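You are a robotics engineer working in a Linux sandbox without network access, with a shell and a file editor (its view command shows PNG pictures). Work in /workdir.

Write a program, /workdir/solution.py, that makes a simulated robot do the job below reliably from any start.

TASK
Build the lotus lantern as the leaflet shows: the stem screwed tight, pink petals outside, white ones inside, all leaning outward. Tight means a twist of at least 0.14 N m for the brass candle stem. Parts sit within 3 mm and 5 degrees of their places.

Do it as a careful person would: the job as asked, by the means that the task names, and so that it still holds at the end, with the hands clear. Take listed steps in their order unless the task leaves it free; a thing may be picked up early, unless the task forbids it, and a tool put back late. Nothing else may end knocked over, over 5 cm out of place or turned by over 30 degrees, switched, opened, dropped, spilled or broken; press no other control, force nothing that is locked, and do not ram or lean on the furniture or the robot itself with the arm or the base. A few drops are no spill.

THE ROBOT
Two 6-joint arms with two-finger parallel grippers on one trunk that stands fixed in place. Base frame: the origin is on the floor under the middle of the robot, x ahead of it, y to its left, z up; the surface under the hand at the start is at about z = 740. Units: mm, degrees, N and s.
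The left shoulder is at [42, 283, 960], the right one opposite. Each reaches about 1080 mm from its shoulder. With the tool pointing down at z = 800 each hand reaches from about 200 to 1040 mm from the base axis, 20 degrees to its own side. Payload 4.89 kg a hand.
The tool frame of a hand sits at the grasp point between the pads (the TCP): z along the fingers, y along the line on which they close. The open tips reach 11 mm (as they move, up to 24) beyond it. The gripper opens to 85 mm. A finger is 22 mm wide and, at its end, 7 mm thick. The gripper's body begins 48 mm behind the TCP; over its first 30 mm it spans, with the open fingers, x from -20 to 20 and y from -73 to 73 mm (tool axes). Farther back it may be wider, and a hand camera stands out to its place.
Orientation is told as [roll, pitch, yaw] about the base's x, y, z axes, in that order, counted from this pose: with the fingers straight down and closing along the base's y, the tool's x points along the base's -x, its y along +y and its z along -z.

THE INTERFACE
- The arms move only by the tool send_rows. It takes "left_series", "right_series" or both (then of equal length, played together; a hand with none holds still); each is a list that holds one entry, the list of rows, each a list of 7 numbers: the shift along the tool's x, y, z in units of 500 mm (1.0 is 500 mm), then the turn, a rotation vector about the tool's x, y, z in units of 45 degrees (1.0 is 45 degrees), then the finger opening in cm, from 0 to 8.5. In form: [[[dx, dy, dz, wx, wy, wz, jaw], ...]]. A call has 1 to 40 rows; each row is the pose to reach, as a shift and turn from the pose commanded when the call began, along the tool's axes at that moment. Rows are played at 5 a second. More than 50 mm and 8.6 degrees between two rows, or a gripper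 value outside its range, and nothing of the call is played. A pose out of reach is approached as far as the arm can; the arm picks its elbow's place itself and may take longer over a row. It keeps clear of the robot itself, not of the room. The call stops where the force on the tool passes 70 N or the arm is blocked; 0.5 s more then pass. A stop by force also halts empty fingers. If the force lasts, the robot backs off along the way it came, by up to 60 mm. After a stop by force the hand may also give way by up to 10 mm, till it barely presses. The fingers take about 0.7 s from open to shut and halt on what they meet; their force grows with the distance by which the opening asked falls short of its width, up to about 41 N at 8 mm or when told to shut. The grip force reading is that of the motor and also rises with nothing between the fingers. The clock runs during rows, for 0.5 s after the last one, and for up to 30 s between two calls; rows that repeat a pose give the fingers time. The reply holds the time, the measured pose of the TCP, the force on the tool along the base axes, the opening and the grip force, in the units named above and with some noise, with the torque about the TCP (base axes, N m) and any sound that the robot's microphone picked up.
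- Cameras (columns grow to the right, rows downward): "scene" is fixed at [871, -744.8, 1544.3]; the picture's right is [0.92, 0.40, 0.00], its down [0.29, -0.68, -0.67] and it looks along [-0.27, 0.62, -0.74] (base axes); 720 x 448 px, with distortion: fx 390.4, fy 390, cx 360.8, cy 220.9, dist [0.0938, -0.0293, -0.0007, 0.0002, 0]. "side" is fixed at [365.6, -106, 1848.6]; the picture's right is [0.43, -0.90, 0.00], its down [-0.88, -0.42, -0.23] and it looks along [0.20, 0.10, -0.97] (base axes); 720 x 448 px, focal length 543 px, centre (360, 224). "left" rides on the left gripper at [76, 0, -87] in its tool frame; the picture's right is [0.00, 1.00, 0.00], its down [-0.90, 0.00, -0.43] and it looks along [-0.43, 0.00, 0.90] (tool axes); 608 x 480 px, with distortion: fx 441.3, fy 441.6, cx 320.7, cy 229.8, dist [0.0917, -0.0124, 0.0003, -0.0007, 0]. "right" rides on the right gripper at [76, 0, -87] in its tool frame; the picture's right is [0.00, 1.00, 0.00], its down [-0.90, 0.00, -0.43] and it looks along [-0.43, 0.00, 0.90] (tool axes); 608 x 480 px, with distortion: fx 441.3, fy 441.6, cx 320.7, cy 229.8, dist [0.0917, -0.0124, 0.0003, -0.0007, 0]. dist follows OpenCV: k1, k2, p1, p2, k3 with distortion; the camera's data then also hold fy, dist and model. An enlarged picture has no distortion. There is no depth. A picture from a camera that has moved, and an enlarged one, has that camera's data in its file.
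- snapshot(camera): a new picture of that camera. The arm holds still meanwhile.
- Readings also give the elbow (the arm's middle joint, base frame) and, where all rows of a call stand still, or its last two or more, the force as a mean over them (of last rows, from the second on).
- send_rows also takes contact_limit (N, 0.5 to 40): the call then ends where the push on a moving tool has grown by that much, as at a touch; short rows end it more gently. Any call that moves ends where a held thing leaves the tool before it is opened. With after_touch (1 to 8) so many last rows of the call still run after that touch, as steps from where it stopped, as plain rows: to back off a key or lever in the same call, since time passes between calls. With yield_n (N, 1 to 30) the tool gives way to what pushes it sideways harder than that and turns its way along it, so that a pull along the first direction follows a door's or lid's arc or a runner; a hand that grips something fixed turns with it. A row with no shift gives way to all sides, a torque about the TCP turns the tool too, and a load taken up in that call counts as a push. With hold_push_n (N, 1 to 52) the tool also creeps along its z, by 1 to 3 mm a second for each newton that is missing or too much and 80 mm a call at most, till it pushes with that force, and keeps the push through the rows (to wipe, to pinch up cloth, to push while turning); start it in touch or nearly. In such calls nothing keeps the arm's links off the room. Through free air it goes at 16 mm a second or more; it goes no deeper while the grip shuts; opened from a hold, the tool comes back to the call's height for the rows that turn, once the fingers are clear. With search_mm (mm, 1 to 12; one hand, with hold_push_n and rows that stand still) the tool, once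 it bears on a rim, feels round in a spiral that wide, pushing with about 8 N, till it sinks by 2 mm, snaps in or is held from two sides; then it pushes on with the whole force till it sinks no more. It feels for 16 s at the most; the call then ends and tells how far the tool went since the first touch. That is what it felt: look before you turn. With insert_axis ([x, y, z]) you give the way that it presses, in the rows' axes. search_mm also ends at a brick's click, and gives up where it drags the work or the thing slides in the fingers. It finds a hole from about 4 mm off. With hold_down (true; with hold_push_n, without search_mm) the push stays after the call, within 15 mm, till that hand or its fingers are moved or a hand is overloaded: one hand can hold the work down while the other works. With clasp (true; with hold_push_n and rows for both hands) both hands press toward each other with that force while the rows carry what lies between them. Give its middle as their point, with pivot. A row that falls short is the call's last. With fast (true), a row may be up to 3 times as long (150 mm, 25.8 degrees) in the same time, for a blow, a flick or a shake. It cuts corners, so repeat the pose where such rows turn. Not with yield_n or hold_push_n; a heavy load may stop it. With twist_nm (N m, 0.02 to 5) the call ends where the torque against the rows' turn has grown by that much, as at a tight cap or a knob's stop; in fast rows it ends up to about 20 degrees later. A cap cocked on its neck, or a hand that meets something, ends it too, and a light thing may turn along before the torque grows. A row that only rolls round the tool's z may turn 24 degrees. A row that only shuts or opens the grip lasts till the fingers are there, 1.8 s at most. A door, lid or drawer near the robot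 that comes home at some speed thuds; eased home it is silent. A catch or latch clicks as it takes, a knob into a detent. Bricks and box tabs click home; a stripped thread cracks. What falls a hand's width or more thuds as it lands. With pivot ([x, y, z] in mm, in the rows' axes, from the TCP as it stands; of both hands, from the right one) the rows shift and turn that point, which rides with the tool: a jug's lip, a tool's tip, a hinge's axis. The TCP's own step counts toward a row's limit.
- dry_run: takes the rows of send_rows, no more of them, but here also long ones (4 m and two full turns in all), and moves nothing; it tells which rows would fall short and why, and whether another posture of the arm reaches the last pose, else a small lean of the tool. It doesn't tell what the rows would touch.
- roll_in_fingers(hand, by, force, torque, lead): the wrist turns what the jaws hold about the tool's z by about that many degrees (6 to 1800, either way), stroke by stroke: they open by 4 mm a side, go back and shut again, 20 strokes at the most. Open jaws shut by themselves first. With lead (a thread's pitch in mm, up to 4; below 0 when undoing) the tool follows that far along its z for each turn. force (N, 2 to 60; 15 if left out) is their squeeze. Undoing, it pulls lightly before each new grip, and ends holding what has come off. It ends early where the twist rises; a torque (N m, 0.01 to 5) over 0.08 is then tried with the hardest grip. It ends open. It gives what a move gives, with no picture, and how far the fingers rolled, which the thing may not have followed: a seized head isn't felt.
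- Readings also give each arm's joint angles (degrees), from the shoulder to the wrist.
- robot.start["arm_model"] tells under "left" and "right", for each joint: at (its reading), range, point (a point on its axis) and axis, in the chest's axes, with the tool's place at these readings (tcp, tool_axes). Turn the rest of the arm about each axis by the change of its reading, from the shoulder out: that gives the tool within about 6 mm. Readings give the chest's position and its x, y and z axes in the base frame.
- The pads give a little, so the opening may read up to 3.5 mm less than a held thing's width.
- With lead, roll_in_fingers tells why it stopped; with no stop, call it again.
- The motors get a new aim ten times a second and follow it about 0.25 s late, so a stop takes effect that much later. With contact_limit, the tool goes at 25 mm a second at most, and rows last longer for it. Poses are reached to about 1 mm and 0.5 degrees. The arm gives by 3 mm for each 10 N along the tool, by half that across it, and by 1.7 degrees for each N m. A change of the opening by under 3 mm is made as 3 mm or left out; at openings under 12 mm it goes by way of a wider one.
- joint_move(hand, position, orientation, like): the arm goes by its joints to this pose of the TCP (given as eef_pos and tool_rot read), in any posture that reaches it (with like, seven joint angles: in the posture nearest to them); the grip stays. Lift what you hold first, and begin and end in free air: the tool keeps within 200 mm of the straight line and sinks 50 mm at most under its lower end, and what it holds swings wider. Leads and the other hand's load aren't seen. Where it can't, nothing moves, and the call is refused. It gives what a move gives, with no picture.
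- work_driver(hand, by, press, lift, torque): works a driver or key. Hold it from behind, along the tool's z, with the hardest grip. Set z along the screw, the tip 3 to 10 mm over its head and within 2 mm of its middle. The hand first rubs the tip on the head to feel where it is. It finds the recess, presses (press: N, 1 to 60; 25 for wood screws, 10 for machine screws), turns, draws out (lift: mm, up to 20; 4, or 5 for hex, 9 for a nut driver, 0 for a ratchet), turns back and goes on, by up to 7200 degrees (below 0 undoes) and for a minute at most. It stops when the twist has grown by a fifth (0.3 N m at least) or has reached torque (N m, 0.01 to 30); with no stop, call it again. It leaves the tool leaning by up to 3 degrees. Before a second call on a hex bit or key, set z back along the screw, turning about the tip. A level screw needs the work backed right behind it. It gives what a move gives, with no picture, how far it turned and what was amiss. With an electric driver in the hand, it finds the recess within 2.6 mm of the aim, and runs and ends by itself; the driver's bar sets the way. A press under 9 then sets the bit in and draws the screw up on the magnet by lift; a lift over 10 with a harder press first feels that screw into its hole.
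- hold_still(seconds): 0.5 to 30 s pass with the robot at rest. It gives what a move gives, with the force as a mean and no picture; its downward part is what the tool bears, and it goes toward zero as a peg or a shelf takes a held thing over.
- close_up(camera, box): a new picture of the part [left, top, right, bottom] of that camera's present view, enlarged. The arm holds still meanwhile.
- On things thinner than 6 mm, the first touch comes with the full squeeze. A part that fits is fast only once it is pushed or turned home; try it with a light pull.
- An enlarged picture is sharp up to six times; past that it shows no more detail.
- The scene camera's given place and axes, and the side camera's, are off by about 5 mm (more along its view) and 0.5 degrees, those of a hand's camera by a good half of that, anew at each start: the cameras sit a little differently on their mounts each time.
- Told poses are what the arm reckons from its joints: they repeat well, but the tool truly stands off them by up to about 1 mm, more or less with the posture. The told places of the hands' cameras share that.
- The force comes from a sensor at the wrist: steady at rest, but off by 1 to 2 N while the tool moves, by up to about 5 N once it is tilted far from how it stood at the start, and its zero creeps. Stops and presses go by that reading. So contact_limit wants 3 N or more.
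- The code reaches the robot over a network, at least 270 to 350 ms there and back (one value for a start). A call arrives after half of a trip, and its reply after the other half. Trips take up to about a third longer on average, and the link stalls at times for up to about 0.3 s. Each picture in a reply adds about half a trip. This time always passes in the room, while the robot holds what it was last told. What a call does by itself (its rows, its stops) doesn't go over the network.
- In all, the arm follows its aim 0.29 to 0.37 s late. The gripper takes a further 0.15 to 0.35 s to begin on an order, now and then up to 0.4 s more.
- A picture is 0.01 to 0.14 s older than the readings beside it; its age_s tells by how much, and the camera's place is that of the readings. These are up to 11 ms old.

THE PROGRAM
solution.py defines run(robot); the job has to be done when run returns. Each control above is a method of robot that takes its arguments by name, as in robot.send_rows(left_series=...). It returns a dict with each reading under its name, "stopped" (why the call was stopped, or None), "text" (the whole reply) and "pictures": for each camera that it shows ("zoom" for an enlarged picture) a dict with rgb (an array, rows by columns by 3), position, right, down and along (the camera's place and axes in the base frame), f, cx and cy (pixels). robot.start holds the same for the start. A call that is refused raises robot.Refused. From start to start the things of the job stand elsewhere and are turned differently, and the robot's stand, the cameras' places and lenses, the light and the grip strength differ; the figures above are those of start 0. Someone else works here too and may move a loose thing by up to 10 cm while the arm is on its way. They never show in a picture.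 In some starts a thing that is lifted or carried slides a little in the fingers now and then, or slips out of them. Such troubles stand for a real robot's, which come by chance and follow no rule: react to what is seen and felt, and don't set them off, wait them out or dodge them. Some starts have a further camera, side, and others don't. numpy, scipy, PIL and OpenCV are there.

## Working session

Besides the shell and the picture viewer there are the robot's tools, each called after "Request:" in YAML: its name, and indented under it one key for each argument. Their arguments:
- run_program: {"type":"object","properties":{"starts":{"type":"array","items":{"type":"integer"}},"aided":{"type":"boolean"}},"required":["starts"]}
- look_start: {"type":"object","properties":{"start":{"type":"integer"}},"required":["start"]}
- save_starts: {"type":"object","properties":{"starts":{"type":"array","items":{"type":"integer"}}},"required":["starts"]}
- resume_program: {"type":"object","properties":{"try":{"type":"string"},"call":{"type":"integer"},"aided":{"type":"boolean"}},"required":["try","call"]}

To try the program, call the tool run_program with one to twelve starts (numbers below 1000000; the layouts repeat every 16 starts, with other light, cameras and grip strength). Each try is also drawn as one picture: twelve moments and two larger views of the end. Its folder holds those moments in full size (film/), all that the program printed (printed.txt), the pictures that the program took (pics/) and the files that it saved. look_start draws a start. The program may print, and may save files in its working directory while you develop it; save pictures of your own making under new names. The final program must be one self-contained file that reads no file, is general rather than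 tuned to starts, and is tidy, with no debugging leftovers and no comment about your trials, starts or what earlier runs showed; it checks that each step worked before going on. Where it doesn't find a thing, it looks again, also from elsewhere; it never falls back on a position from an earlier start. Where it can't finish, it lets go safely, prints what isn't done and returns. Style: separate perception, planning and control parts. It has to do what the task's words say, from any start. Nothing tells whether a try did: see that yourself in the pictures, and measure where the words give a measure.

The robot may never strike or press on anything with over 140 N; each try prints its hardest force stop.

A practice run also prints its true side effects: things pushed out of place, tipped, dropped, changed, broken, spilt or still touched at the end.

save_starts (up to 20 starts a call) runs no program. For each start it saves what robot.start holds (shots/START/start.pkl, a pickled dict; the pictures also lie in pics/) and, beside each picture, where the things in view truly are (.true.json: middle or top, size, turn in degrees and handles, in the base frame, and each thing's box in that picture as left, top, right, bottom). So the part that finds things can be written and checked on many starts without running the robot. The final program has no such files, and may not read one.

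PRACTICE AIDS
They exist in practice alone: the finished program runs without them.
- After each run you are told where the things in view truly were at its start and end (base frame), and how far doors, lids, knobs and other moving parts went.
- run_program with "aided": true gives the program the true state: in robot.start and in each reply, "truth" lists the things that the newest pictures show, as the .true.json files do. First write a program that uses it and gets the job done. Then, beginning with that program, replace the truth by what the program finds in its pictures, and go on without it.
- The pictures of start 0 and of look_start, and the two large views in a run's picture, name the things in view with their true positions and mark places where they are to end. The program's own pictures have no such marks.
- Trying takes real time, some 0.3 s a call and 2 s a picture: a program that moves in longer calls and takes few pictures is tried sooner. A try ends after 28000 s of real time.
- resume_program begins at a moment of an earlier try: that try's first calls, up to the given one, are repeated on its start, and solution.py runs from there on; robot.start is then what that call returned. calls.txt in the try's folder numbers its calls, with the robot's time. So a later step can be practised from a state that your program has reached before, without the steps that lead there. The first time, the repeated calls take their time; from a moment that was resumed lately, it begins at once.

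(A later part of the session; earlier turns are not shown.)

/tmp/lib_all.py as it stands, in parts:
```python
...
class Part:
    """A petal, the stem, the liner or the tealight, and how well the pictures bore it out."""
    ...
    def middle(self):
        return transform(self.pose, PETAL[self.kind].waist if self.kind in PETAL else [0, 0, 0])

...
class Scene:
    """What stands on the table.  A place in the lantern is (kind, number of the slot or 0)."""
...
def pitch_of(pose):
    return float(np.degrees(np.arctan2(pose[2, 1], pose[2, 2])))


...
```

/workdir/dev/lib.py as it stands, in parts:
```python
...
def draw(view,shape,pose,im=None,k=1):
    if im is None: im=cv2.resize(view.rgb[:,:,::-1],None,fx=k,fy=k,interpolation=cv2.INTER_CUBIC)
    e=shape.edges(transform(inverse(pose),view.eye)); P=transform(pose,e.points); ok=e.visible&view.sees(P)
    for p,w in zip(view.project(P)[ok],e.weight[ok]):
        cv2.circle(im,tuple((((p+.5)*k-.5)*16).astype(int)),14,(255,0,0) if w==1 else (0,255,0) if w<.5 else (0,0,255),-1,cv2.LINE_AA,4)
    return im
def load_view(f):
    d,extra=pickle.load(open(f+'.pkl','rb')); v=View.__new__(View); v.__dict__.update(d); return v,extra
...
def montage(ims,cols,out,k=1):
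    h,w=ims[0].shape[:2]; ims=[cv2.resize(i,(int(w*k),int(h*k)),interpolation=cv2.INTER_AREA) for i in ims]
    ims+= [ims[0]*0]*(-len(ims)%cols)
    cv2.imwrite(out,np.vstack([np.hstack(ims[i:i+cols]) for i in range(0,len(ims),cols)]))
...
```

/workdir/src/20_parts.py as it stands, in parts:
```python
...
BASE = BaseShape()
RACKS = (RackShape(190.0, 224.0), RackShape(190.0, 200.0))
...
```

Request:
run_program:
  starts: [66,67,68,69]

```text
start 66: the program ran to its end; ended at 1160 s after 517 calls; force stops 0; side effects: none; picture: runs/018_start66/film.png
truly, at the start (base frame, mm): lantern base middle [764.0, -13.0, 756.0], turned -89.0 degrees; amber glass liner middle [543.0, 60.0, 748.0], turned 171.0 degrees; tall tealight middle [601.0, -38.0, 750.0], turned 111.0 degrees; pink petal middle [623.0, 377.0, 752.0], turned -157.0 degrees; pink petal middle [727.0, 279.0, 752.0], turned 75.0 degrees; pink petal middle [607.0, 198.0, 781.0], turned -91.0 degrees; pink petal middle [864.0, 396.0, 742.0], turned 30.0 degrees; pink petal middle [498.0, 186.0, 742.0], turned -138.0 degrees; pink petal middle [796.0, 142.0, 742.0], turned 130.0 degrees; white petal middle [873.0, -243.0, 746.0], turned 2.0 degrees; white petal middle [547.0, -261.0, 754.0], turned 113.0 degrees; white petal middle [464.0, -80.0, 745.0], turned -116.0 degrees; white petal middle [811.0, -121.0, 755.0], turned -154.0 degrees; white petal middle [638.0, -161.0, 752.0], turned -17.0 degrees; white petal middle [684.0, -467.0, 746.0], turned -134.0 degrees; brass candle stem middle [461.0, -332.0, 758.0], turned -156.0 degrees
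truly, at the end (base frame, mm): lantern base middle [764.0, -13.0, 756.0], turned -90.0 degrees; amber glass liner middle [764.0, -13.0, 802.0], turned 171.0 degrees; tall tealight middle [764.0, -14.0, 810.0], turned 112.0 degrees; pink petal middle [764.0, -115.0, 787.0], turned 180.0 degrees; pink petal middle [764.0, 89.0, 787.0], turned 0.0 degrees; pink petal middle [676.0, -64.0, 787.0], turned 120.0 degrees; pink petal middle [853.0, 38.0, 787.0], turned -60.0 degrees; pink petal middle [676.0, 38.0, 787.0], turned 60.0 degrees; pink petal middle [853.0, -64.0, 787.0], turned -120.0 degrees; white petal middle [793.0, 36.0, 798.0], turned -30.0 degrees; white petal middle [544.0, -255.0, 753.0], turned 115.0 degrees; white petal middle [736.0, 37.0, 798.0], turned 30.0 degrees; white petal middle [707.0, -13.0, 798.0], turned 90.0 degrees; white petal middle [793.0, -62.0, 798.0], turned -150.0 degrees; white petal middle [736.0, -62.0, 798.0], turned 150.0 degrees; brass candle stem middle [764.0, -13.0, 782.0], turned -155.0 degrees
 908   held v80 0.84 [ 1.  -1.4 -0.4] [-0.2  0.1 -0.5]
 918   grasp left 41.6 23.4
 928   held v81 0.74 [-0.2  0.7 -0. ] [-0.1  0.2  0. ]
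 933   held v82 0.77 [ 0.  -0.  -0.1] [-0.2 -0.1  0.3]
 933   base v82 0.52 8 [ 0.1  0.7 -0.3]
 938   press [-0.3 -0.   3.6] -> [-0.   1.4 -2.2] True [-1.7 -1.1 -0.1]
 948   press [-0.1  0.7  3.3] -> [  0.    1.2 -11.8] False [-1.1 -0.4  3.7]
 954   seated v83 ('white', 4) 0.91 [-0.6  1.3 -0.1] [-3.1  0.1  0.2]
 954 JOB white [ 555. -258.  754.] 0.57 right tab 89 out c8 -> ('white', 2) (25, True, array([ 620., -218.,  815.])) cpu 53
 963   loose v84 ('0.66', '[ 0.2  1.  -0.3] [ 1.9 -1.5 -0. ]')
 969   touch [-0.   0.1 -2.2] [-0.1  0.6  0.8]
 970   reach [0.1 0.  0.1] tips 0.5
 972   !! stopped in row 1 (right hand): the held thing left the tool; the commanded pose is now the measured one []
Setback: stopped in row 1 (right hand): the held thing left the tool; the commanded pose is now the measured one.
 989   base v90 0.63 44 [ 0.1 -1.7 -0.3]
 989 SURVEY v90 base [764.3 -13.2] -30.7 leaflet True racks 2 w0.62 w0.49
 989 JOB white [457. -78. 742.] 0.49 right tab 110 out c1 -> ('white', 2) (25, True, array([ 550., -151.,  815.])) cpu 57
 998   loose v91 ('0.73', '[-0.8  0.7 -0.7] [ 4.4 -0.5  0.2]')
1005   reach [ 0.6 -0.   0.2] tips 4.7
1006   grasp right 15.8 23.9
1016   held v92 0.84 [ 0.4 -1.6 -0. ] [-0.1 -0.3  0.2]
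1024   grasp left 41.6 23.5
1040   held v93 0.89 [-0.2  0.4  0.6] [-0.3  0.3 -0.2]
1045   held v94 0.85 [-0. -0.  0.] [-0.1  0.2 -0.5]
1045   base v94 0.00 0 [-0.2  0.5  0. ]
Setback: the base isn't where it was.
1063   laid [545.9  -0.8 768.1]
1080   base v100 0.00 0 [0. 0. 0.]
Setback: the base is not to be seen.
1093   base v106 0.64 52 [ 0.1 -0.3  0.3]
1093 SURVEY v106 base [764.2 -13.5] -30.4 leaflet True racks 2 w0.61 w0.50
1093 JOB white [547.  -4. 743.] 0.50 left tab 109 out c1 -> ('white', 2) (25, True, array([620., 186., 815.])) cpu 63
1100   loose v107 ('0.74', '[ 0.2  1.2 -1.5] [ 0.8 -0.9  0.5]')
1107   reach [-0.2 -0.1 -0.5] tips 3.9
1108   grasp left 15.8 23.7
1116   held v108 0.87 [-0.  -0.9 -0.1] [-0.5 -0.3 -0. ]
1124   grasp right 41.6 23.9
1134   held v109 0.85 [-0.4 -0.7  0.6] [ 0.   0.  -0.2]
1140   held v110 0.87 [ 0. -0.  0.] [ 0.   0.  -0.1]
1140   base v110 0.62 10 [ 0.1  0.2 -0. ]
1149   press [-0.2  0.4  3. ] -> [  0.4   0.3 -11.3] True [-0.2 -1.   1.4]
1154   seated v111 ('white', 2) 0.93 [ 0.2 -0.6  0.5] [-3.1 -0.1  0.2]
Setback: no white petal is to be had.
Not done: white petal

start 67: the program ran to its end; ended at 303 s after 111 calls; force stops 0; side effects: none; picture: runs/018_start67/film.png
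truly, at the start (base frame, mm): lantern base middle [647.0, -65.0, 756.0], turned -90.0 degrees; amber glass liner middle [484.0, -10.0, 748.0], turned 127.0 degrees; tall tealight middle [555.0, 64.0, 750.0], turned -68.0 degrees; pink petal middle [571.0, 306.0, 781.0], turned -90.0 degrees; pink petal middle [462.0, 338.0, 742.0], turned 123.0 degrees; pink petal middle [536.0, 230.0, 752.0], turned -62.0 degrees; pink petal middle [774.0, 350.0, 742.0], turned -7.0 degrees; pink petal middle [781.0, 249.0, 742.0], turned 180.0 degrees; pink petal middle [699.0, 126.0, 752.0], turned 28.0 degrees; white petal middle [472.0, -100.0, 746.0], turned 97.0 degrees; white petal middle [440.0, -181.0, 746.0], turned -92.0 degrees; white petal middle [544.0, -539.0, 746.0], turned -94.0 degrees; white petal middle [498.0, -272.0, 746.0], turned -107.0 degrees; white petal middle [763.0, -361.0, 792.0], turned -86.0 degrees; white petal middle [643.0, -232.0, 751.0], turned -27.0 degrees; brass candle stem middle [511.0, -393.0, 758.0], turned 23.0 degrees
truly, at the end (base frame, mm): lantern base middle [647.0, -65.0, 756.0], turned -92.0 degrees; amber glass liner middle [646.0, -65.0, 802.0], turned 127.0 degrees; tall tealight middle [555.0, 64.0, 750.0], turned -68.0 degrees; pink petal middle [571.0, 306.0, 781.0], turned -90.0 degrees; pink petal middle [462.0, 338.0, 742.0], turned 123.0 degrees; pink petal middle [536.0, 230.0, 752.0], turned -62.0 degrees; pink petal middle [774.0, 350.0, 742.0], turned -7.0 degrees; pink petal middle [781.0, 249.0, 742.0], turned 180.0 degrees; pink petal middle [699.0, 126.0, 752.0], turned 28.0 degrees; white petal middle [472.0, -100.0, 746.0], turned 97.0 degrees; white petal middle [440.0, -181.0, 746.0], turned -92.0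 degrees; white petal middle [544.0, -539.0, 746.0], turned -94.0 degrees; white petal middle [498.0, -272.0, 746.0], turned -107.0 degrees; white petal middle [763.0, -361.0, 792.0], turned -86.0 degrees; white petal middle [643.0, -232.0, 751.0], turned -27.0 degrees; brass candle stem middle [647.0, -65.0, 782.0], turned 24.0 degrees
tem [ 510. -391.  776.] 0.84 right rim 0 in c-2 -> ('stem', 0) None cpu 9
  57   loose v13 ('0.77', '[ 0.2 -2.  -0. ] [ 0. -0.  0.]')
  64   reach [0.  0.2 0.1] tips 22.9
  66   grasp right 54.7 28.6
  71   rings v14 0.84 [ 0.  -0.1  0.2] [-0.1 -0.  -0. ]
  71   base v14 0.99 127 [ 0.6 -0.3  0. ]
  76   press [-0.   0.2  2.9] -> [-0.7  0.3 -5.2] True [-0.2 -0.5  0.4]
 150   roll 1030.0 None [646.6 -64.8 808.4] 149.8
 170   !! the twist at the wrist rose to the torque asked for []
 170   roll 37.0 the twist at the wrist rose to the torque asked for [646.8 -64.7 808.4] 11.4
 174   grasp right 54.4 28.7
 175   !! stopped in row 4 (right hand): the torque grew by the amount asked; the commanded pose is now the measured one []
 179   base v15 0.99 171 [-0.5  0.3 -2.1]
 179   seated v15 ('stem', 0) 0.82 [-0.  -0.1 -0.2] [-0.2 -0.7  0. ]
 179 JOB liner [485.  -9. 754.] 0.90 right rim 0 in c-0 -> ('liner', 0) None cpu 10
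 182   loose v16 ('0.78', '[ 0.6 -1.   0.1] [-0. -0. -0.]')
 188   reach [-0.1  0.1  0.2] tips 7.2
 190   grasp right 46.4 9.7
 194   rings v17 0.74 [-0.5 -0.   1.7] [-0.1  1.2  0. ]
 194   base v17 0.98 133 [-0.  -0.2 -0. ]
 201   press [-0.2 -0.   3.7] -> [-0.3 -0.2 -7.3] False [-0.3 -0.4  3. ]
 205   base v18 0.99 173 [-0.   0.2  0. ]
 205   seated v18 ('liner', 0) 0.70 [ 1.1 -0.2 -3.4] [-0.3  0.1 -0. ]
Setback: the liner doesn't stand in its place.
 221   base v24 0.98 16 [-1.2 -0.  -0.1]
 221 SURVEY v24 base [646.  -63.9] -32.1 leaflet True racks 2 t0.99 p0.64 p0.61 p0.59 p0.56 p0.54 p0.54 w0.75 w0.65 w0.64 w0.61 w0.60 w0.54
Setback: no liner is to be had.
 241   base v30 0.79 490 [ 0.8  0.4 -0.1]
 241 SURVEY v30 base [646.9 -63.9] -32.2 leaflet True racks 2 t0.89 p0.68 p0.65 p0.62 p0.58 p0.56 p0.52 w0.72 w0.64 w0.62 w0.62 w0.54 w0.58
Setback: no liner is to be had.
 262   base v36 0.79 416 [0.1 0.3 0. ]
 262 SURVEY v36 base [647.1 -63.7] -32.2 leaflet True racks 2 t0.97 p0.61 p0.60 p0.59 p0.58 p0.55 p0.55 w0.74 w0.65 w0.65 w0.61 w0.59 w0.56
Setback: no liner is to be had.
 280   base v42 0.97 16 [-0.6 -0.1 -0. ]
 280 SURVEY v42 base [646.6 -63.4] -32.2 leaflet True racks 2 t0.98 p0.63 p0.62 p0.61 p0.53 p0.53 p0.52 w0.67 w0.66 w0.65 w0.64 w0.62 w0.45
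Setback: no liner is to be had.
 303   base v48 0.81 502 [ 0.6 -0.1 -0. ]
 303 SURVEY v48 base [647.  -63.9] -32.2 leaflet True racks 2 t0.89 p0.67 p0.66 p0.64 p0.60 p0.59 p0.57 w0.74 w0.63 w0.60 w0.60 w0.54 w0.43
Setback: no liner is to be had.
Not done: liner, tealight, pink petal, white petal

start 68: the program ran to its end; ended at 1366 s after 602 calls; force stops 0; side effects: none; picture: runs/018_start68/film.png
truly, at the start (base frame, mm): lantern base middle [547.0, -115.0, 756.0], turned -90.0 degrees; amber glass liner middle [328.0, 65.0, 748.0], turned 98.0 degrees; tall tealight middle [536.0, -249.0, 750.0], turned 5.0 degrees; pink petal middle [356.0, 178.0, 742.0], turned -106.0 degrees; pink petal middle [640.0, 72.0, 742.0], turned -3.0 degrees; pink petal middle [471.0, 84.0, 781.0], turned -90.0 degrees; pink petal middle [523.0, 262.0, 753.0], turned 138.0 degrees; pink petal middle [359.0, 294.0, 742.0], turned -10.0 degrees; pink petal middle [370.0, -108.0, 742.0], turned -81.0 degrees; white petal middle [398.0, -535.0, 746.0], turned 54.0 degrees; white petal middle [352.0, -411.0, 746.0], turned 8.0 degrees; white petal middle [311.0, -196.0, 745.0], turned -118.0 degrees; white petal middle [443.0, -240.0, 746.0], turned -94.0 degrees; white petal middle [687.0, -466.0, 746.0], turned -4.0 degrees; white petal middle [365.0, -308.0, 746.0], turned -85.0 degrees; brass candle stem middle [410.0, -10.0, 758.0], turned 100.0 degrees
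truly, at the end (base frame, mm): lantern base middle [547.0, -115.0, 756.0], turned -92.0 degrees; amber glass liner middle [547.0, -115.0, 802.0], turned 98.0 degrees; tall tealight middle [547.0, -114.0, 810.0], turned 5.0 degrees; pink petal middle [457.0, -164.0, 787.0], turned 118.0 degrees; pink petal middle [634.0, -169.0, 787.0], turned -122.0 degrees; pink petal middle [544.0, -217.0, 787.0], turned 178.0 degrees; pink petal middle [637.0, -67.0, 787.0], turned -62.0 degrees; pink petal middle [550.0, -13.0, 787.0], turned -2.0 degrees; pink petal middle [460.0, -62.0, 787.0], turned 58.0 degrees; white petal middle [518.0, -164.0, 798.0], turned 148.0 degrees; white petal middle [574.0, -165.0, 798.0], turned -152.0 degrees; white petal middle [490.0, -114.0, 798.0], turned 88.0 degrees; white petal middle [520.0, -65.0, 798.0], turned 28.0 degrees; white petal middle [604.0, -116.0, 798.0], turned -92.0 degrees; white petal middle [577.0, -66.0, 798.0], turned -32.0 degrees; brass candle stem middle [547.0, -115.0, 782.0], turned 101.0 degrees
n't where it was.
1175   base v99 0.95 54 [-0.9 -0.2  0.1]
1175 SURVEY v99 base [ 546.8 -115.9] 28.5 leaflet True racks 2 w0.60
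1175 JOB white [373.  -1. 743.] 0.60 left tab 109 out c4 -> ('white', 1) (25, True, array([480., 118., 815.])) cpu 94
1181   loose v100 ('0.73', '[ 0.   1.2 -1.7] [0.9 0.  0.7]')
1189   reach [-0.2 -0.1 -0.6] tips 4.2
1190   grasp left 15.8 37.1
1199   held v101 0.88 [ 0.  -2.2  0.9] [-0.4 -0.2 -0.2]
1206   grasp right 41.6 36.6
1216   held v102 0.85 [-0.1  0.4 -0.5] [ 0.3 -0.  -0. ]
1222   held v103 0.89 [ 0.   0.  -0.1] [-0.1 -0.1  0.2]
1222   base v103 0.44 7 [-0.4  0.1 -0. ]
Setback: the base isn't where it was.
1239   laid [521.2 122.3 787.6]
1256   base v109 0.00 0 [0. 0. 0.]
Setback: the base is not to be seen.
1270   base v115 0.93 44 [ 0.2  0.1 -0.1]
1270 SURVEY v115 base [ 546.9 -115.7] 28.4 leaflet True racks 2 w0.61
1270 JOB white [522. 118. 763.] 0.61 right tab 109 out c2 -> ('white', 1) (25, True, array([550., 118., 870.])) cpu 98
1276   loose v116 ('0.81', '[ 1.2  0.7 -1.5] [1.3 0.1 0.4]')
1283   reach [-0.5 -0.6  0.1] tips 3.1
1285   grasp right 15.8 37.0
1295   held v117 0.90 [ 0.9 -2.3  2.5] [-0.9  0.4 -0.6]
1304   grasp left 41.6 36.6
1319   held v118 0.89 [-0.  -0.6  0.1] [-0.5 -0.4 -0.1]
1324   held v119 0.87 [-0.  -0.   0.1] [0.1 0.1 0. ]
1324   base v119 0.56 9 [0.1 0.1 0. ]
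1333   press [-0.6  0.1  3.6] -> [-0.1 -0.1 -2.5] True [ 1.7 -0.1  1. ]
1343   press [0.1 0.4 3. ] -> [  0.2   0.5 -12.3] False [0.8 0.3 3.9]
1348   seated v120 ('white', 1) 0.79 [ 0.3 -0.2 -0.5] [-3.6  0.1  0.1]
1365   seated v123 ('tealight', 0) 0.77 [-0.4  0.8  0.7] [ 0.1 -0.8 -0. ]
1365   seated v123 ('pink', 2) 0.66 [-0.1 -0.7 -0.1] [-3.  -0.2  0.2]
1365   seated v123 ('pink', 4) 0.69 [ 0.5 -0.9  0.3] [-3.   0.1  0. ]
1365   seated v123 ('pink', 3) 0.73 [-0.6 -1.   0.3] [-3.3  0.3 -0.3]
1365   seated v123 ('pink', 1) 0.74 [ 0.2 -0.9 -0.2] [-3.1  0.2  0.2]
1365   seated v123 ('pink', 0) 0.58 [ 0.2 -1.5  0.8] [-3.6 -0.6 -0.9]
1365   seated v123 ('pink', 5) 0.62 [-0.1 -0.9 -0.1] [-2.8  0.5  0.3]
1365   seated v123 ('white', 2) 0.66 [-0.7 -0.8 -0.2] [-3.2 -0.   0.2]
1365   seated v123 ('white', 5) 0.79 [-0.3 -0.7  0.3] [-3.2 -0.1 -0. ]
1365   seated v123 ('white', 4) 0.76 [-0.4 -0.6  0.5] [-3.2 -0.2 -0.2]
1365   seated v123 ('white', 3) 0.67 [-0.7 -0.5  0.3] [-3.2  0.3  0.2]
1365   seated v123 ('white', 0) 0.70 [-0.3 -1.5  0.4] [-3.7 -0.4 -0.1]
1365   seated v123 ('white', 1) 0.66 [-0.4 -0.9 -0. ] [-3.6  0.3  1. ]
The lantern is built.

start 69: the program ran to its end; ended at 683 s after 275 calls; force stops 0; side effects: lotus pink3 is still touched; picture: runs/018_start69/film.png
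truly, at the start (base frame, mm): lantern base middle [596.0, -88.0, 756.0], turned -90.0 degrees; amber glass liner middle [425.0, 10.0, 748.0], turned -35.0 degrees; tall tealight middle [321.0, -198.0, 750.0], turned -9.0 degrees; pink petal middle [656.0, 91.0, 742.0], turned 3.0 degrees; pink petal middle [417.0, 289.0, 744.0], turned -54.0 degrees; pink petal middle [709.0, 300.0, 742.0], turned -49.0 degrees; pink petal middle [531.0, 279.0, 752.0], turned 138.0 degrees; pink petal middle [332.0, -23.0, 742.0], turned 15.0 degrees; pink petal middle [371.0, 128.0, 742.0], turned -175.0 degrees; white petal middle [572.0, -238.0, 746.0], turned -151.0 degrees; white petal middle [357.0, -301.0, 746.0], turned -109.0 degrees; white petal middle [450.0, -464.0, 792.0], turned -90.0 degrees; white petal middle [692.0, -382.0, 746.0], turned 120.0 degrees; white petal middle [365.0, -477.0, 746.0], turned 35.0 degrees; white petal middle [353.0, -384.0, 746.0], turned -4.0 degrees; brass candle stem middle [443.0, -152.0, 758.0], turned 41.0 degrees
truly, at the end (base frame, mm): lantern base middle [596.0, -89.0, 756.0], turned -95.0 degrees; amber glass liner middle [596.0, -89.0, 802.0], turned -35.0 degrees; tall tealight middle [595.0, -89.0, 810.0], turned -10.0 degrees; pink petal middle [680.0, -148.0, 787.0], turned -125.0 degrees; pink petal middle [417.0, 289.0, 744.0], turned -54.0 degrees; pink petal middle [689.0, -46.0, 787.0], turned -65.0 degrees; pink petal middle [417.0, -7.0, 797.0], turned 78.0 degrees; pink petal middle [513.0, -30.0, 787.0], turned 55.0 degrees; pink petal middle [606.0, 13.0, 787.0], turned -5.0 degrees; white petal middle [396.0, -118.0, 746.0], turned 0.0 degrees; white petal middle [357.0, -301.0, 746.0], turned -109.0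 degrees; white petal middle [450.0, -464.0, 792.0], turned -90.0 degrees; white petal middle [692.0, -382.0, 746.0], turned 120.0 degrees; white petal middle [365.0, -477.0, 746.0], turned 35.0 degrees; white petal middle [353.0, -384.0, 746.0], turned -4.0 degrees; brass candle stem middle [596.0, -89.0, 782.0], turned 39.0 degrees
.3 -0.3  0.7] [-0.1 -0.4 -0.6]
 438   held v37 0.74 [ 0.1 -0.3  0.2] [-0.2 -0.  -0. ]
 438   base v37 0.00 0 [0. 0. 0.]
Setback: the base isn't where it was.
 455   touch [  3.    0.7 -12.7] [-0.7 -0.2  0.6]
 459   laid [397.6  -0.8 754.3]
 477   base v43 0.98 31 [-1.2 -0.9 -0. ]
 477 SURVEY v43 base [595.5 -90. ] 25.0 leaflet True racks 2 p0.66 p0.38 w0.79 w0.65 w0.64 w0.62 w0.61 w0.47
 477 JOB pink [372. 121. 755.] 0.66 left tab -60 out c8 -> None None cpu 78
 511   loose v44 ('0.85', '[ 1.3  0.7 -0.4] [-0.8  0.1 -0.1]')
 518   touch [-0.  -0.4 -1.9] [ 0.  -0.3  0.8]
 519   reach [ 0.3 -0.6  0.3] tips 0.4
 521   grasp left 16.1 32.7
 534   touch [  5.2   0.7 -22.2] [-0.5 -0.4  0.6]
 539   laid [397.6  -0.8 754.3]
 539 JOB pink [398.  -1. 754.] 1.00 left waist -20 in c-0 -> ('pink', 3) None cpu 81
 549   loose v45 None
Setback: the pink petal isn't where it was.
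 566   base v51 0.83 336 [ 1.5  0.5 -0. ]
 566 SURVEY v51 base [596.7 -88.9] 25.0 leaflet True racks 2 p0.56 p0.75 w0.69 w0.66 w0.65 w0.65 w0.64 w0.58
 566 JOB pink [368.   3. 754.] 0.56 right waist -20 in c0 -> ('pink', 1) None cpu 93
 581   loose v52 ('0.80', '[0.8 0.4 0.3] [-0.2 -1.6 -0.2]')
 589   touch [-0.   0.1 -3.8] [ 1.3 -1.5  3.9]
 590   reach [ 0.   0.2 -1.2] tips 1.7
Setback: the fingers shut to 6 mm on the pink petal.
 613   base v58 0.67 209 [ 0.1 -0.1 -0.2]
 613 SURVEY v58 base [596.9 -89. ] 24.8 leaflet True racks 2 p0.63 p0.46 p0.44 w0.76 w0.64 w0.64 w0.63 w0.61 w0.49
 613 JOB pink [364.  22. 754.] 0.63 right waist -10 in c3 -> ('pink', 1) None cpu 98
 622   loose v59 ('0.78', '[ 0.2 -0.  -0.1] [ 0.3  0.1 -0.4]')
 629   touch [-0.6 -0.2 -2.5] [ 0.9 -1.8  4.4]
 630   reach [0.1 0.2 0.3] tips 0.4
 632   grasp right 53.6 32.9
 637   held v60 0.81 [ 0.1 -0.4 -0.1] [-0.2 -0.8 -0.3]
 642   held v61 0.83 [ 0.   0.2 -0.1] [0.  0.2 0.1]
 642   base v61 0.99 17 [-0.1  0.4  0.1]
 649   press [-0.4 -0.1  4. ] -> [  0.1   0.1 -11.1] True [0.  1.3 0.5]
 654   seated v62 ('pink', 1) 0.79 [-0.2 -0.4  0.3] [-2.7  0.3 -0. ]
 654 JOB pink [410.  -5. 754.] 0.44 left waist -20 in c0 -> ('pink', 3) None cpu 100
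 668   loose v63 ('0.89', '[-1.2  1.4  0.4] [ 0.1 -1.1  1. ]')
 675   touch [-0.3  0.  -2.2] [-0.8 -0.3  0.1]
 676   reach [-0.2 -0.8  0.5] tips 0.0
 678   grasp left 53.3 33.1
Setback: the left hand has no clear way.
Setback: the left hand has no clear way.
Setback: the left hand has no clear way.
The hands could not be cleared: the left hand has no clear way.
Not done: pink petal, white petal
```

```bash
cd /workdir; for s in 66 68; do echo == $s; grep -E "Setback|JOB|laid|!!|SURVEY" runs/018_start$s/printed.txt | cut -c1-150; done
```

```text
== 66
  46 SURVEY v12 base [764.6 -12.9] -28.9 leaflet True racks 2 s0.84 l0.90 t0.84 p0.63 p0.57 p0.56 p0.56 p0.50 p0.45 w0.68 w0.63 w0.60 w0.58 w0.50 w0.4
  46 JOB stem [ 462. -333.  775.] 0.84 right rim 0 in c-1 -> ('stem', 0) None cpu 10
 174   !! the twist at the wrist rose to the torque asked for []
 179   !! stopped in row 4 (right hand): the torque grew by the amount asked; the commanded pose is now the measured one []
 183 JOB liner [542.  59. 756.] 0.90 left rim 0 in c-0 -> ('liner', 0) None cpu 11
 213 JOB tealight [601. -39. 759.] 0.84 right rim 0 in c-0 -> ('tealight', 0) None cpu 12
Setback: the fingers shut to 34 mm on the tealight.
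 246 SURVEY v25 base [763.4 -13. ] -30.0 leaflet True racks 2 t0.97 p0.65 p0.56 p0.55 p0.54 p0.52 p0.51 w0.69 w0.68 w0.62 w0.61 w0.54 w0.43
 246 JOB tealight [627.  20. 760.] 0.97 left rim 0 in c-0 -> ('tealight', 0) None cpu 18
 280 JOB white [ 636. -170.  750.] 0.69 right across 93 out c8 -> None None cpu 19
 310   laid [545.9  -0.8 742.9]
 310 JOB pink [790. 136. 754.] 0.56 left waist -20 in c-1 -> ('pink', 0) None cpu 22
 355 JOB pink [604. 198. 795.] 0.55 left waist -20 in c-1 -> ('pink', 4) None cpu 25
 398 JOB pink [501. 180. 754.] 0.65 right waist -20 in c1 -> ('pink', 3) None cpu 28
 450 JOB pink [722. 280. 765.] 0.51 left waist -35 in c10 -> ('pink', 2) None cpu 30
Setback: the base isn't where it was.
 499   laid [447.1  -0.8 754.3]
 516 SURVEY v50 base [764.7 -13.5] -29.8 leaflet True racks 2 p0.66 p0.62 p0.52 w0.65 w0.65 w0.57 w0.56 w0.55 w0.49
 516 JOB white [ 807. -114.  753.] 0.56 right tab 90 out c7 -> None None cpu 37
 552   laid [570.6 -99.2 742.9]
 552 JOB pink [861. 402. 754.] 0.62 left waist -20 in c-2 -> ('pink', 1) None cpu 40
 598 JOB pink [624. 372. 767.] 0.66 left waist -35 in c5 -> ('pink', 5) None cpu 42
 644 JOB pink [447.   0. 754.] 0.52 right waist -20 in c0 -> ('pink', 2) None cpu 44
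 695 JOB white [571. -99. 743.] 1.00 right tab 109 out c1 -> ('white', 3) (15, True, array([ 550., -151.,  815.])) cpu 46
 755 JOB white [545.  -3. 743.] 0.55 left tab 109 out c1 -> ('white', 5) (15, True, array([480., -16., 815.])) cpu 49
 815 JOB white [ 873. -252.  743.] 0.65 right tab 109 out c1 -> ('white', 1) (15, True, array([ 760., -286.,  815.])) cpu 51
 881 JOB white [ 678. -462.  743.] 0.65 right tab 109 out c-0 -> ('white', 4) (25, True, array([ 690., -353.,  815.])) cpu 52
 954 JOB white [ 555. -258.  754.] 0.57 right tab 89 out c8 -> ('white', 2) (25, True, array([ 620., -218.,  815.])) cpu 53
 972   !! stopped in row 1 (right hand): the held thing left the tool; the commanded pose is now the measured one []
Setback: stopped in row 1 (right hand): the held thing left the tool; the commanded pose is now the measured one.
 989 SURVEY v90 base [764.3 -13.2] -30.7 leaflet True racks 2 w0.62 w0.49
 989 JOB white [457. -78. 742.] 0.49 right tab 110 out c1 -> ('white', 2) (25, True, array([ 550., -151.,  815.])) cpu 57
Setback: the base isn't where it was.
1063   laid [545.9  -0.8 768.1]
Setback: the base is not to be seen.
1093 SURVEY v106 base [764.2 -13.5] -30.4 leaflet True racks 2 w0.61 w0.50
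1093 JOB white [547.  -4. 743.] 0.50 left tab 109 out c1 -> ('white', 2) (25, True, array([620., 186., 815.])) cpu 63
Setback: no white petal is to be had.
== 68
  46 SURVEY v12 base [ 547.2 -115.3] 30.0 leaflet True racks 2 s0.84 l0.92 t0.97 p0.70 p0.65 p0.61 p0.60 p0.59 p0.57 w0.65 w0.64 w0.64 w0.62 w0.62 w0.
  46 JOB stem [411. -10. 776.] 0.84 right rim 0 in c-0 -> ('stem', 0) None cpu 8
 169   !! the twist at the wrist rose to the torque asked for []
 175   !! stopped in row 4 (right hand): the torque grew by the amount asked; the commanded pose is now the measured one []
 178 JOB liner [327.  64. 756.] 0.92 left rim 0 in c-0 -> ('liner', 0) None cpu 9
 208 JOB tealight [ 536. -250.  760.] 0.97 right rim 0 in c-1 -> ('tealight', 0) None cpu 10
 240 JOB white [ 434. -241.  743.] 0.62 right tab 109 in c2 -> None None cpu 11
 269   laid [372.9  -0.8 742.9]
 269 JOB pink [ 376. -107.  755.] 0.57 right waist -20 in c-0 -> ('pink', 2) None cpu 14
 311 JOB pink [468.  83. 795.] 0.65 left waist -20 in c-0 -> ('pink', 4) None cpu 17
 356 JOB pink [362. 175. 754.] 0.60 left waist -20 in c-1 -> ('pink', 3) None cpu 20
 441 JOB pink [360. 301. 754.] 0.70 left waist -20 in c1 -> ('pink', 1) None cpu 22
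 487 JOB pink [518. 258. 766.] 0.61 left waist -35 in c9 -> ('pink', 5) None cpu 23
 496 JOB pink [519. 258. 766.] 0.82 left waist -42 in c15 -> ('pink', 5) None cpu 32
Setback: the base isn't where it was.
 546   laid [545.9 122.3 774.3]
 562 SURVEY v49 base [ 546.9 -115.7] 28.4 leaflet True racks 2 p0.72 p0.52 w0.66 w0.63 w0.63 w0.61 w0.47 w0.52
 562 JOB pink [546. 122. 775.] 0.72 left waist -28 in c3 -> ('pink', 0) None cpu 43
 613 JOB pink [641.  78. 754.] 0.52 left tab -36 out c16 -> None None cpu 57
 660   laid [372.9  -0.8 754.3]
 660 JOB pink [373.  -1. 754.] 1.00 right waist -42 in c9 -> ('pink', 5) None cpu 58
Setback: the pink petal isn't where it was.
 687 SURVEY v61 base [ 546.7 -115.7] 28.4 leaflet True racks 2 p0.51 w0.66 w0.64 w0.61 w0.53 w0.79 w0.37
 687 JOB pink [372. -23. 755.] 0.51 right across -72 out c4 -> None None cpu 75
 737   laid [669.4  73.1 754.3]
 737 JOB pink [669.  73. 754.] 1.00 right waist -20 in c0 -> ('pink', 5) None cpu 77
 782 JOB white [ 303. -192.  743.] 0.53 right tab 109 out c1 -> ('white', 2) (15, True, array([ 340., -218.,  815.])) cpu 79
 861 JOB white [ 686. -476.  743.] 0.64 right tab 109 out c-0 -> ('white', 5) (15, True, array([ 620., -353.,  815.])) cpu 82
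 932 JOB white [ 352. -420.  743.] 0.61 left tab 109 out c3 -> ('white', 4) (25, True, array([ 410., -353.,  815.])) cpu 84
 998 JOB white [ 404. -539.  744.] 0.79 right tab 108 out c1 -> ('white', 3) (25, True, array([ 480., -353.,  815.])) cpu 86
1062 JOB white [ 356. -310.  743.] 0.66 left across 109 out c7 -> None None cpu 88
1094   laid [669.4  48.5 742.9]
1094 JOB white [669.  48. 743.] 1.00 left tab 109 out c1 -> ('white', 0) (25, True, array([620., 118., 815.])) cpu 89
1152 JOB white [655. 356. 825.] 0.37 left tab -131 in c-0 -> None None cpu 91
Setback: the white petal isn't where it was.
1175 SURVEY v99 base [ 546.8 -115.9] 28.5 leaflet True racks 2 w0.60
1175 JOB white [373.  -1. 743.] 0.60 left tab 109 out c4 -> ('white', 1) (25, True, array([480., 118., 815.])) cpu 94
Setback: the base isn't where it was.
1239   laid [521.2 122.3 787.6]
Setback: the base is not to be seen.
1270 SURVEY v115 base [ 546.9 -115.7] 28.4 leaflet True racks 2 w0.61
1270 JOB white [522. 118. 763.] 0.61 right tab 109 out c2 -> ('white', 1) (25, True, array([550., 118., 870.])) cpu 98
```

```bash
cd /workdir && sed -n '30,200p' runs/018_start69/printed.txt | cut -c1-130 | head -75; for s in 66 68 69; do grep -h " base v" runs/018_start$s/printed.txt | awk '{printf "%s:%s/%s ", $3,$4,$5}'; echo; done
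```

```text
 222   base v20 0.98 135 [-0.  -0.6 -0. ]
 232   press [-0.5  0.   3.8] -> [-0.3  0.2 -9.7] True [0.  0.  1.2]
 235   base v21 0.99 172 [ 0.3 -0.3  0. ]
 235   seated v21 ('tealight', 0) 0.84 [-0.4  0.  -0.2] [-0.2 -0.8  0. ]
 235 JOB white [ 568. -232.  743.] 0.66 right across 109 out c5 -> None None cpu 10
 240   loose v22 ('0.72', '[-1.2  1.2 -0.8] [0.9 0.1 0.1]')
 247   touch [-0.3 -0.5 -1.7] [0.3 0.1 2.1]
 248   reach [-0.4 -0.3  0.6] tips 0.1
 250   grasp right 41.5 32.6
 265   touch [ -0.6  -0.5 -14. ] [ 0.   0.4 -0.2]
 269   laid [ 397.6 -123.8  742.9]
 269 JOB pink [331. -16. 754.] 0.62 right waist -20 in c-0 -> ('pink', 2) None cpu 14
 280   loose v23 ('0.80', '[0.  0.7 0.5] [-0.   0.6 -0.3]')
 286   touch [ 0.1 -0.4 -2.1] [ 1.2 -0.9  3.2]
 287   reach [0.2 0.  0.8] tips 0.3
 289   grasp right 53.3 32.4
 294   held v24 0.75 [-0.2 -0.2 -0.3] [ 0.6 -1.1 -0.3]
 300   held v25 0.79 [-0.  -0.1  0. ] [ 0.4 -0.2 -0. ]
 300   base v25 0.99 16 [ 0.5 -0.7 -0. ]
 309   press [0.9 0.1 2.7] -> [  0.2   1.1 -12.7] True [ 0.5  1.3 -0.4]
 314   seated v26 ('pink', 2) 0.73 [ 0.   0.2 -0.4] [-3.4  0.2  0.2]
 314 JOB pink [656.  99. 755.] 0.57 left waist -20 in c4 -> ('pink', 5) None cpu 17
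 326   loose v27 ('0.79', '[-1.4  0.7  0. ] [ 0.2 -0.8 -0.9]')
 334   reach [-0.6  0.1  0.1] tips 0.7
 336   grasp left 53.6 32.5
 343   held v28 0.85 [ 0.   0.4 -0.8] [-0.5  1.4  1.7]
 348   held v29 0.84 [ 0.   0.  -0.1] [ 0.1 -0.3 -0.2]
 348   base v29 0.99 16 [ 0.8 -1.4 -0. ]
 358   press [0.2 0.3 3.1] -> [  0.4   0.5 -11.9] False [-0.1 -1.   3. ]
 363   seated v30 ('pink', 5) 0.85 [ 0.2 -0.4  0.1] [-3.8  0.1 -0. ]
 363 JOB pink [714. 305. 755.] 0.54 left waist -20 in c-1 -> ('pink', 0) None cpu 20
 369   loose v31 ('0.73', '[0.1 0.8 0.5] [ 0.1 -0.2 -0.4]')
 378   reach [-0.3  0.5 -0. ] tips 0.9
 380   grasp left 53.6 32.3
 385   held v32 0.90 [-0.1  0.5 -1.5] [-0.5  0.3  1.3]
 390   held v33 0.90 [0.  0.  0.2] [-0.4  0.3  0.1]
 390   base v33 0.99 17 [-0.3  0.1  0.1]
 400   press [-0.  -0.1  3.2] -> [ -0.2   0.  -11.8] True [-1.7  0.2 -0.1]
 405   seated v34 ('pink', 0) 0.84 [-0.1 -0.6  0.5] [-4.   0.1 -0.1]
 405 JOB pink [528. 275. 767.] 0.59 left waist -35 in c6 -> ('pink', 1) None cpu 23
 413   loose v35 ('0.75', '[ 0.2  0.8 -0.4] [-0.2 -0.6 -0.2]')
 420   reach [ 0.1  0.2 -0.2] tips 0.9
 422   grasp left 53.6 32.9
 432   held v36 0.73 [-0.3 -0.3  0.7] [-0.1 -0.4 -0.6]
 438   held v37 0.74 [ 0.1 -0.3  0.2] [-0.2 -0.  -0. ]
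 438   base v37 0.00 0 [0. 0. 0.]
Setback: the base isn't where it was.
 455   touch [  3.    0.7 -12.7] [-0.7 -0.2  0.6]
 459   laid [397.6  -0.8 754.3]
 477   base v43 0.98 31 [-1.2 -0.9 -0. ]
 477 SURVEY v43 base [595.5 -90. ] 25.0 leaflet True racks 2 p0.66 p0.38 w0.79 w0.65 w0.64 w0.62 w0.61 w0.47
 477 JOB pink [372. 121. 755.] 0.66 left tab -60 out c8 -> None None cpu 78
 511   loose v44 ('0.85', '[ 1.3  0.7 -0.4] [-0.8  0.1 -0.1]')
 518   touch [-0.  -0.4 -1.9] [ 0.  -0.3  0.8]
 519   reach [ 0.3 -0.6  0.3] tips 0.4
 521   grasp left 16.1 32.7
 534   touch [  5.2   0.7 -22.2] [-0.5 -0.4  0.6]
 539   laid [397.6  -0.8 754.3]
 539 JOB pink [398.  -1. 754.] 1.00 left waist -20 in c-0 -> ('pink', 3) None cpu 81
 549   loose v45 None
Setback: the pink petal isn't where it was.
 566   base v51 0.83 336 [ 1.5  0.5 -0. ]
 566 SURVEY v51 base [596.7 -88.9] 25.0 leaflet True racks 2 p0.56 p0.75 w0.69 w0.66 w0.65 w0.65 w0.64 w0.58
 566 JOB pink [368.   3. 754.] 0.56 right waist -20 in c0 -> ('pink', 1) None cpu 93
 581   loose v52 ('0.80', '[0.8 0.4 0.3] [-0.2 -1.6 -0.2]')
 589   touch [-0.   0.1 -3.8] [ 1.3 -1.5  3.9]
 590   reach [ 0.   0.2 -1.2] tips 1.7
Setback: the fingers shut to 6 mm on the pink petal.
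 613   base v58 0.67 209 [ 0.1 -0.1 -0.2]
 613 SURVEY v58 base [596.9 -89. ] 24.8 leaflet True racks 2 p0.63 p0.46 p0.44 w0.76 w0.64 w0.64 w0.63 w0.61 w0.49
 613 JOB pink [364.  22. 754.] 0.63 right waist -10 in c3 -> ('pink', 1) None cpu 98
 622   loose v59 ('0.78', '[ 0.2 -0.  -0.1] [ 0.3  0.1 -0.4]')
 629   touch [-0.6 -0.2 -2.5] [ 0.9 -1.8  4.4]
 630   reach [0.1 0.2 0.3] tips 0.4
 632   grasp right 53.6 32.9
v14:0.98/126 v15:0.99/169 v17:0.99/133 v18:0.99/175 v25:0.94/63 v27:0.99/142 v28:0.99/174 v32:1.00/16 v36:0.98/17 v40:0.98/16 v44:0.00/0 v50:0.70/275 v54:0.96/15 v58:0.99/8 v62:0.99/18 v67:0.77/29 v72:0.80/30 v77:0.83/31 v82:0.52/8 v90:0.63/44 v94:0.00/0 v100:0.00/0 v106:0.64/52 v110:0.62/10 
v14:0.98/127 v15:0.99/171 v17:0.98/135 v18:0.99/174 v20:0.99/139 v21:0.99/174 v25:0.98/16 v29:1.00/16 v33:0.97/15 v34:0.98/16 v38:0.99/18 v43:0.00/0 v49:0.97/60 v52:0.98/16 v61:0.93/299 v65:0.98/16 v70:0.90/34 v75:0.82/30 v80:0.66/18 v85:0.48/8 v91:0.66/18 v99:0.95/54 v103:0.44/7 v109:0.00/0 v115:0.93/44 v119:0.56/9 
v14:0.98/124 v15:0.49/83 v17:0.98/134 v18:0.99/172 v20:0.98/135 v21:0.99/172 v25:0.99/16 v29:0.99/16 v33:0.99/17 v37:0.00/0 v43:0.98/31 v51:0.83/336 v58:0.67/209 v61:0.99/17 
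```

```bash
cd /workdir && cat >> dev/lib.py <<'E'
def scene_from(e):
    d=e['scene']; return Scene(d['base'],d['leaflet'],[(RACKS[i],p) for i,p in d['racks']],[Part(*p) for p in d['loose']],list(d['filled']),d['ground'])
def rv(run,n):
    v,e=load_view(glob.glob('/workdir/runs/*_start%s/v%03d.pkl'%(run,n))[-1][:-4]); return v,e,(scene_from(e) if e['scene'] else None)
def held_of(e,hand=None):
    for h,a in e['arms'].items():
        if a[3] and hand in (None,h): return Part(a[3][0],a[0]@a[3][1])
def label(im,t):
    cv2.putText(im,t,(5,22),0,.7,(0,255,255),2); return im
E
cat > /tmp/a.py <<'E'
import sys; sys.path.insert(0,'/workdir/dev')
from lib import *
ims=[]
for s,n in ((66,32),(66,44),(66,58),(66,82),(66,94),(66,110),(68,85),(68,103),(69,37)):
    v,e,sc=rv(s,n)
    ims.append(label(draw(v,BASE,sc.base),'%d v%d'%(s,n)))
montage(ims,3,'/tmp/m.png',0.9)
E
OMP_NUM_THREADS=1 python3 /tmp/a.py
```

```text
(no output)
```

View /tmp/m.png

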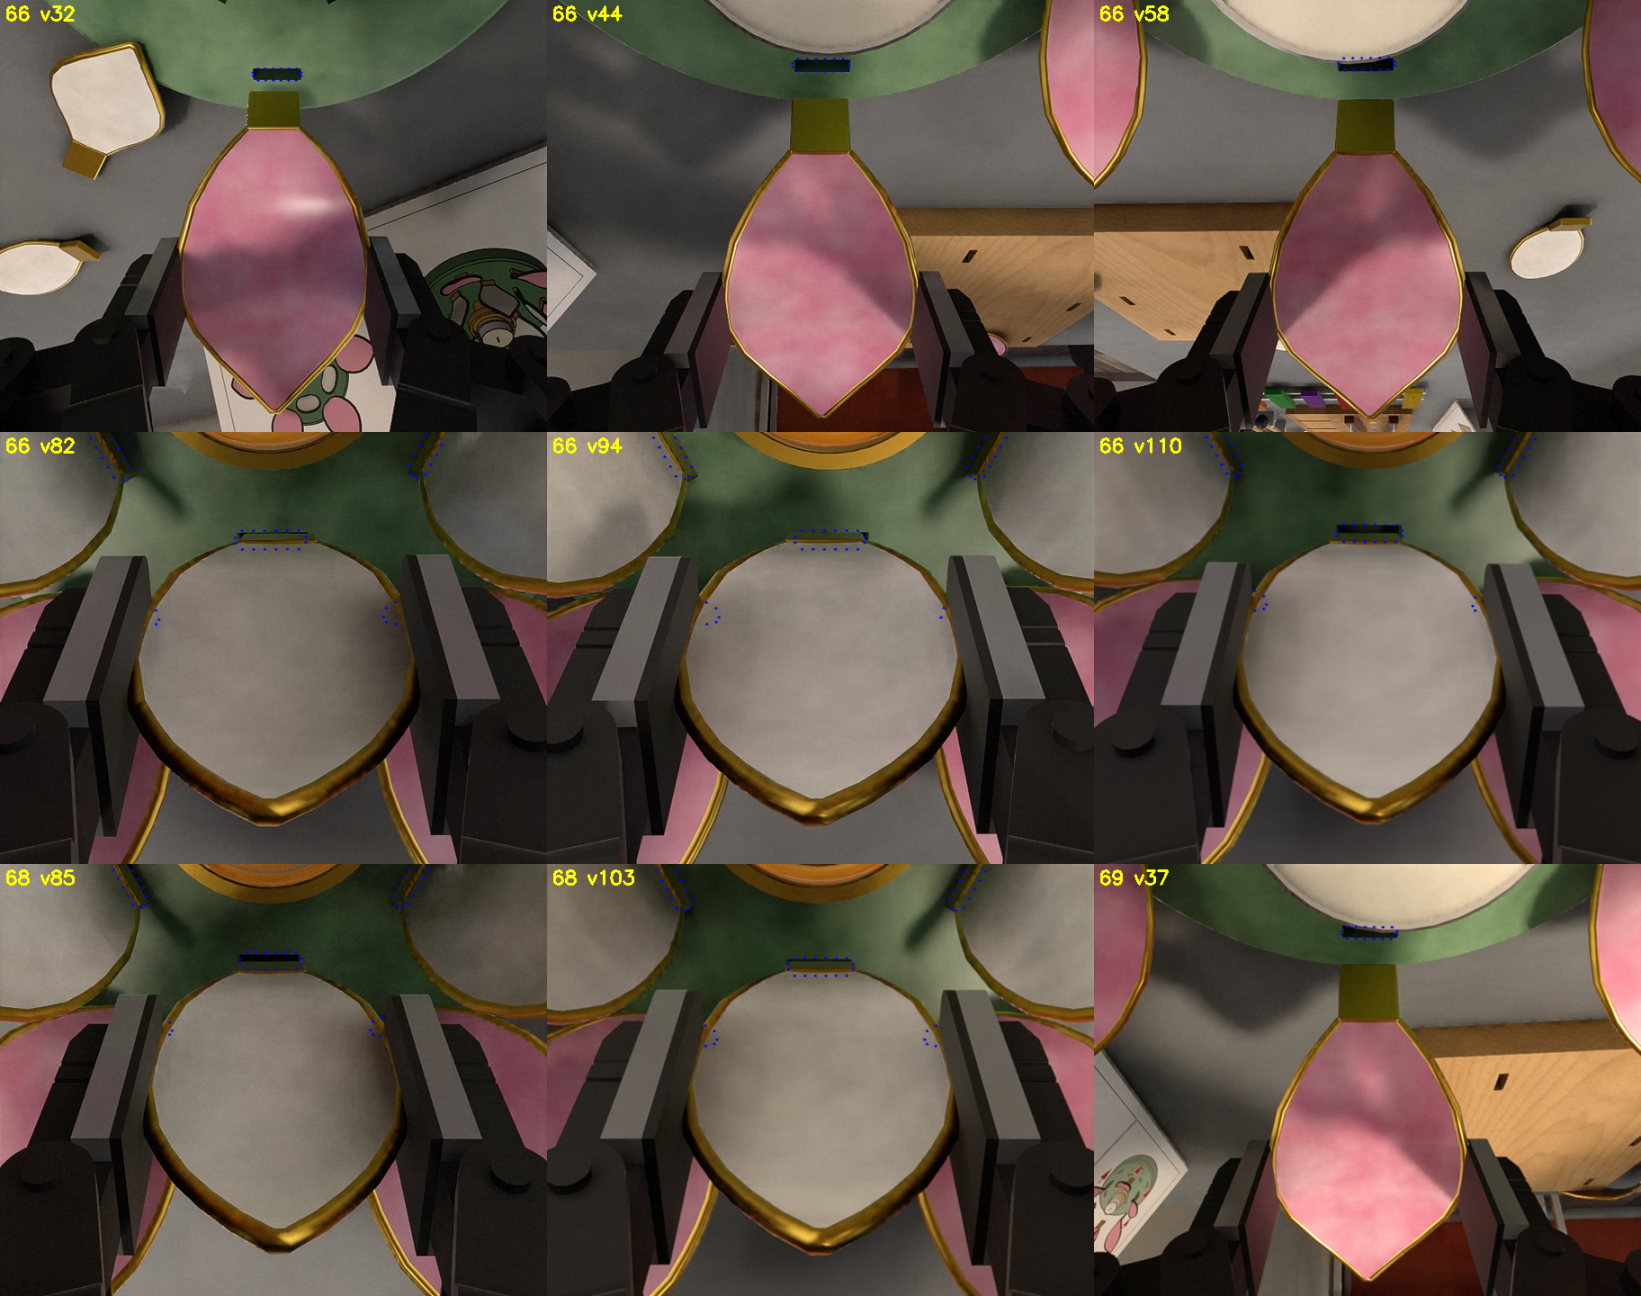

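```bash
cd /workdir && head -3 runs/018_start69/printed.txt | cut -c1-200; cat > /tmp/a.py <<'E'
import sys; sys.path.insert(0,'/workdir/dev')
from lib import *
for n in (13,44,52,59,63):
    v,e,sc=rv(69,n); print(n,[(p.kind[0],p.middle.round().astype(int).tolist(),round(p.support,2),round(pitch_of(p.pose))) for p in sc.loose if p.kind=='pink'])
ims=[]
for s,n in ((69,5),(69,3),(69,42),(69,43),(69,45),(69,52),(69,59),(69,63),(66,84)):
    v,e,sc=rv(s,n)
    im=v.rgb[:,:,::-1].copy()
    ims.append(label(im,'%d v%d'%(s,n)))
montage(ims,3,'/tmp/m.png',0.9)
E
OMP_NUM_THREADS=1 python3 /tmp/a.py
```

```text
  44 SURVEY v12 base [596.9 -88.2] 29.7 leaflet True racks 2 s0.87 l0.88 t0.98 p0.66 p0.62 p0.59 p0.57 p0.54 p0.44 w0.80 w0.66 w0.65 w0.64 w0.63 w0.62
  44 JOB stem [ 443. -154.  777.] 0.87 right rim 0 in c-1 -> ('stem', 0) None cpu 8
  54   loose v13 ('0.79', '[ 0.5  1.4 -0. ] [-0. -0. -0.]')
13 [('p', [372, 120, 754], 0.66, -48), ('p', [331, -16, 754], 0.62, -48), ('p', [528, 275, 767], 0.59, -35), ('p', [656, 99, 755], 0.57, -48), ('p', [714, 305, 755], 0.54, -48), ('p', [420, 293, 765], 0.44, -37)]
44 [('p', [372, 121, 755], 0.66, -48), ('p', [420, 296, 762], 0.38, -39)]
52 [('p', [368, 3, 754], 0.56, -48), ('p', [419, 295, 764], 0.75, -49)]
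59 [('p', [364, 22, 754], 0.63, -48), ('p', [420, 294, 765], 0.46, -37), ('p', [410, -5, 754], 0.44, -48)]
63 [('p', [420, 294, 765], 0.46, -37), ('p', [410, -5, 754], 0.44, -48)]
```

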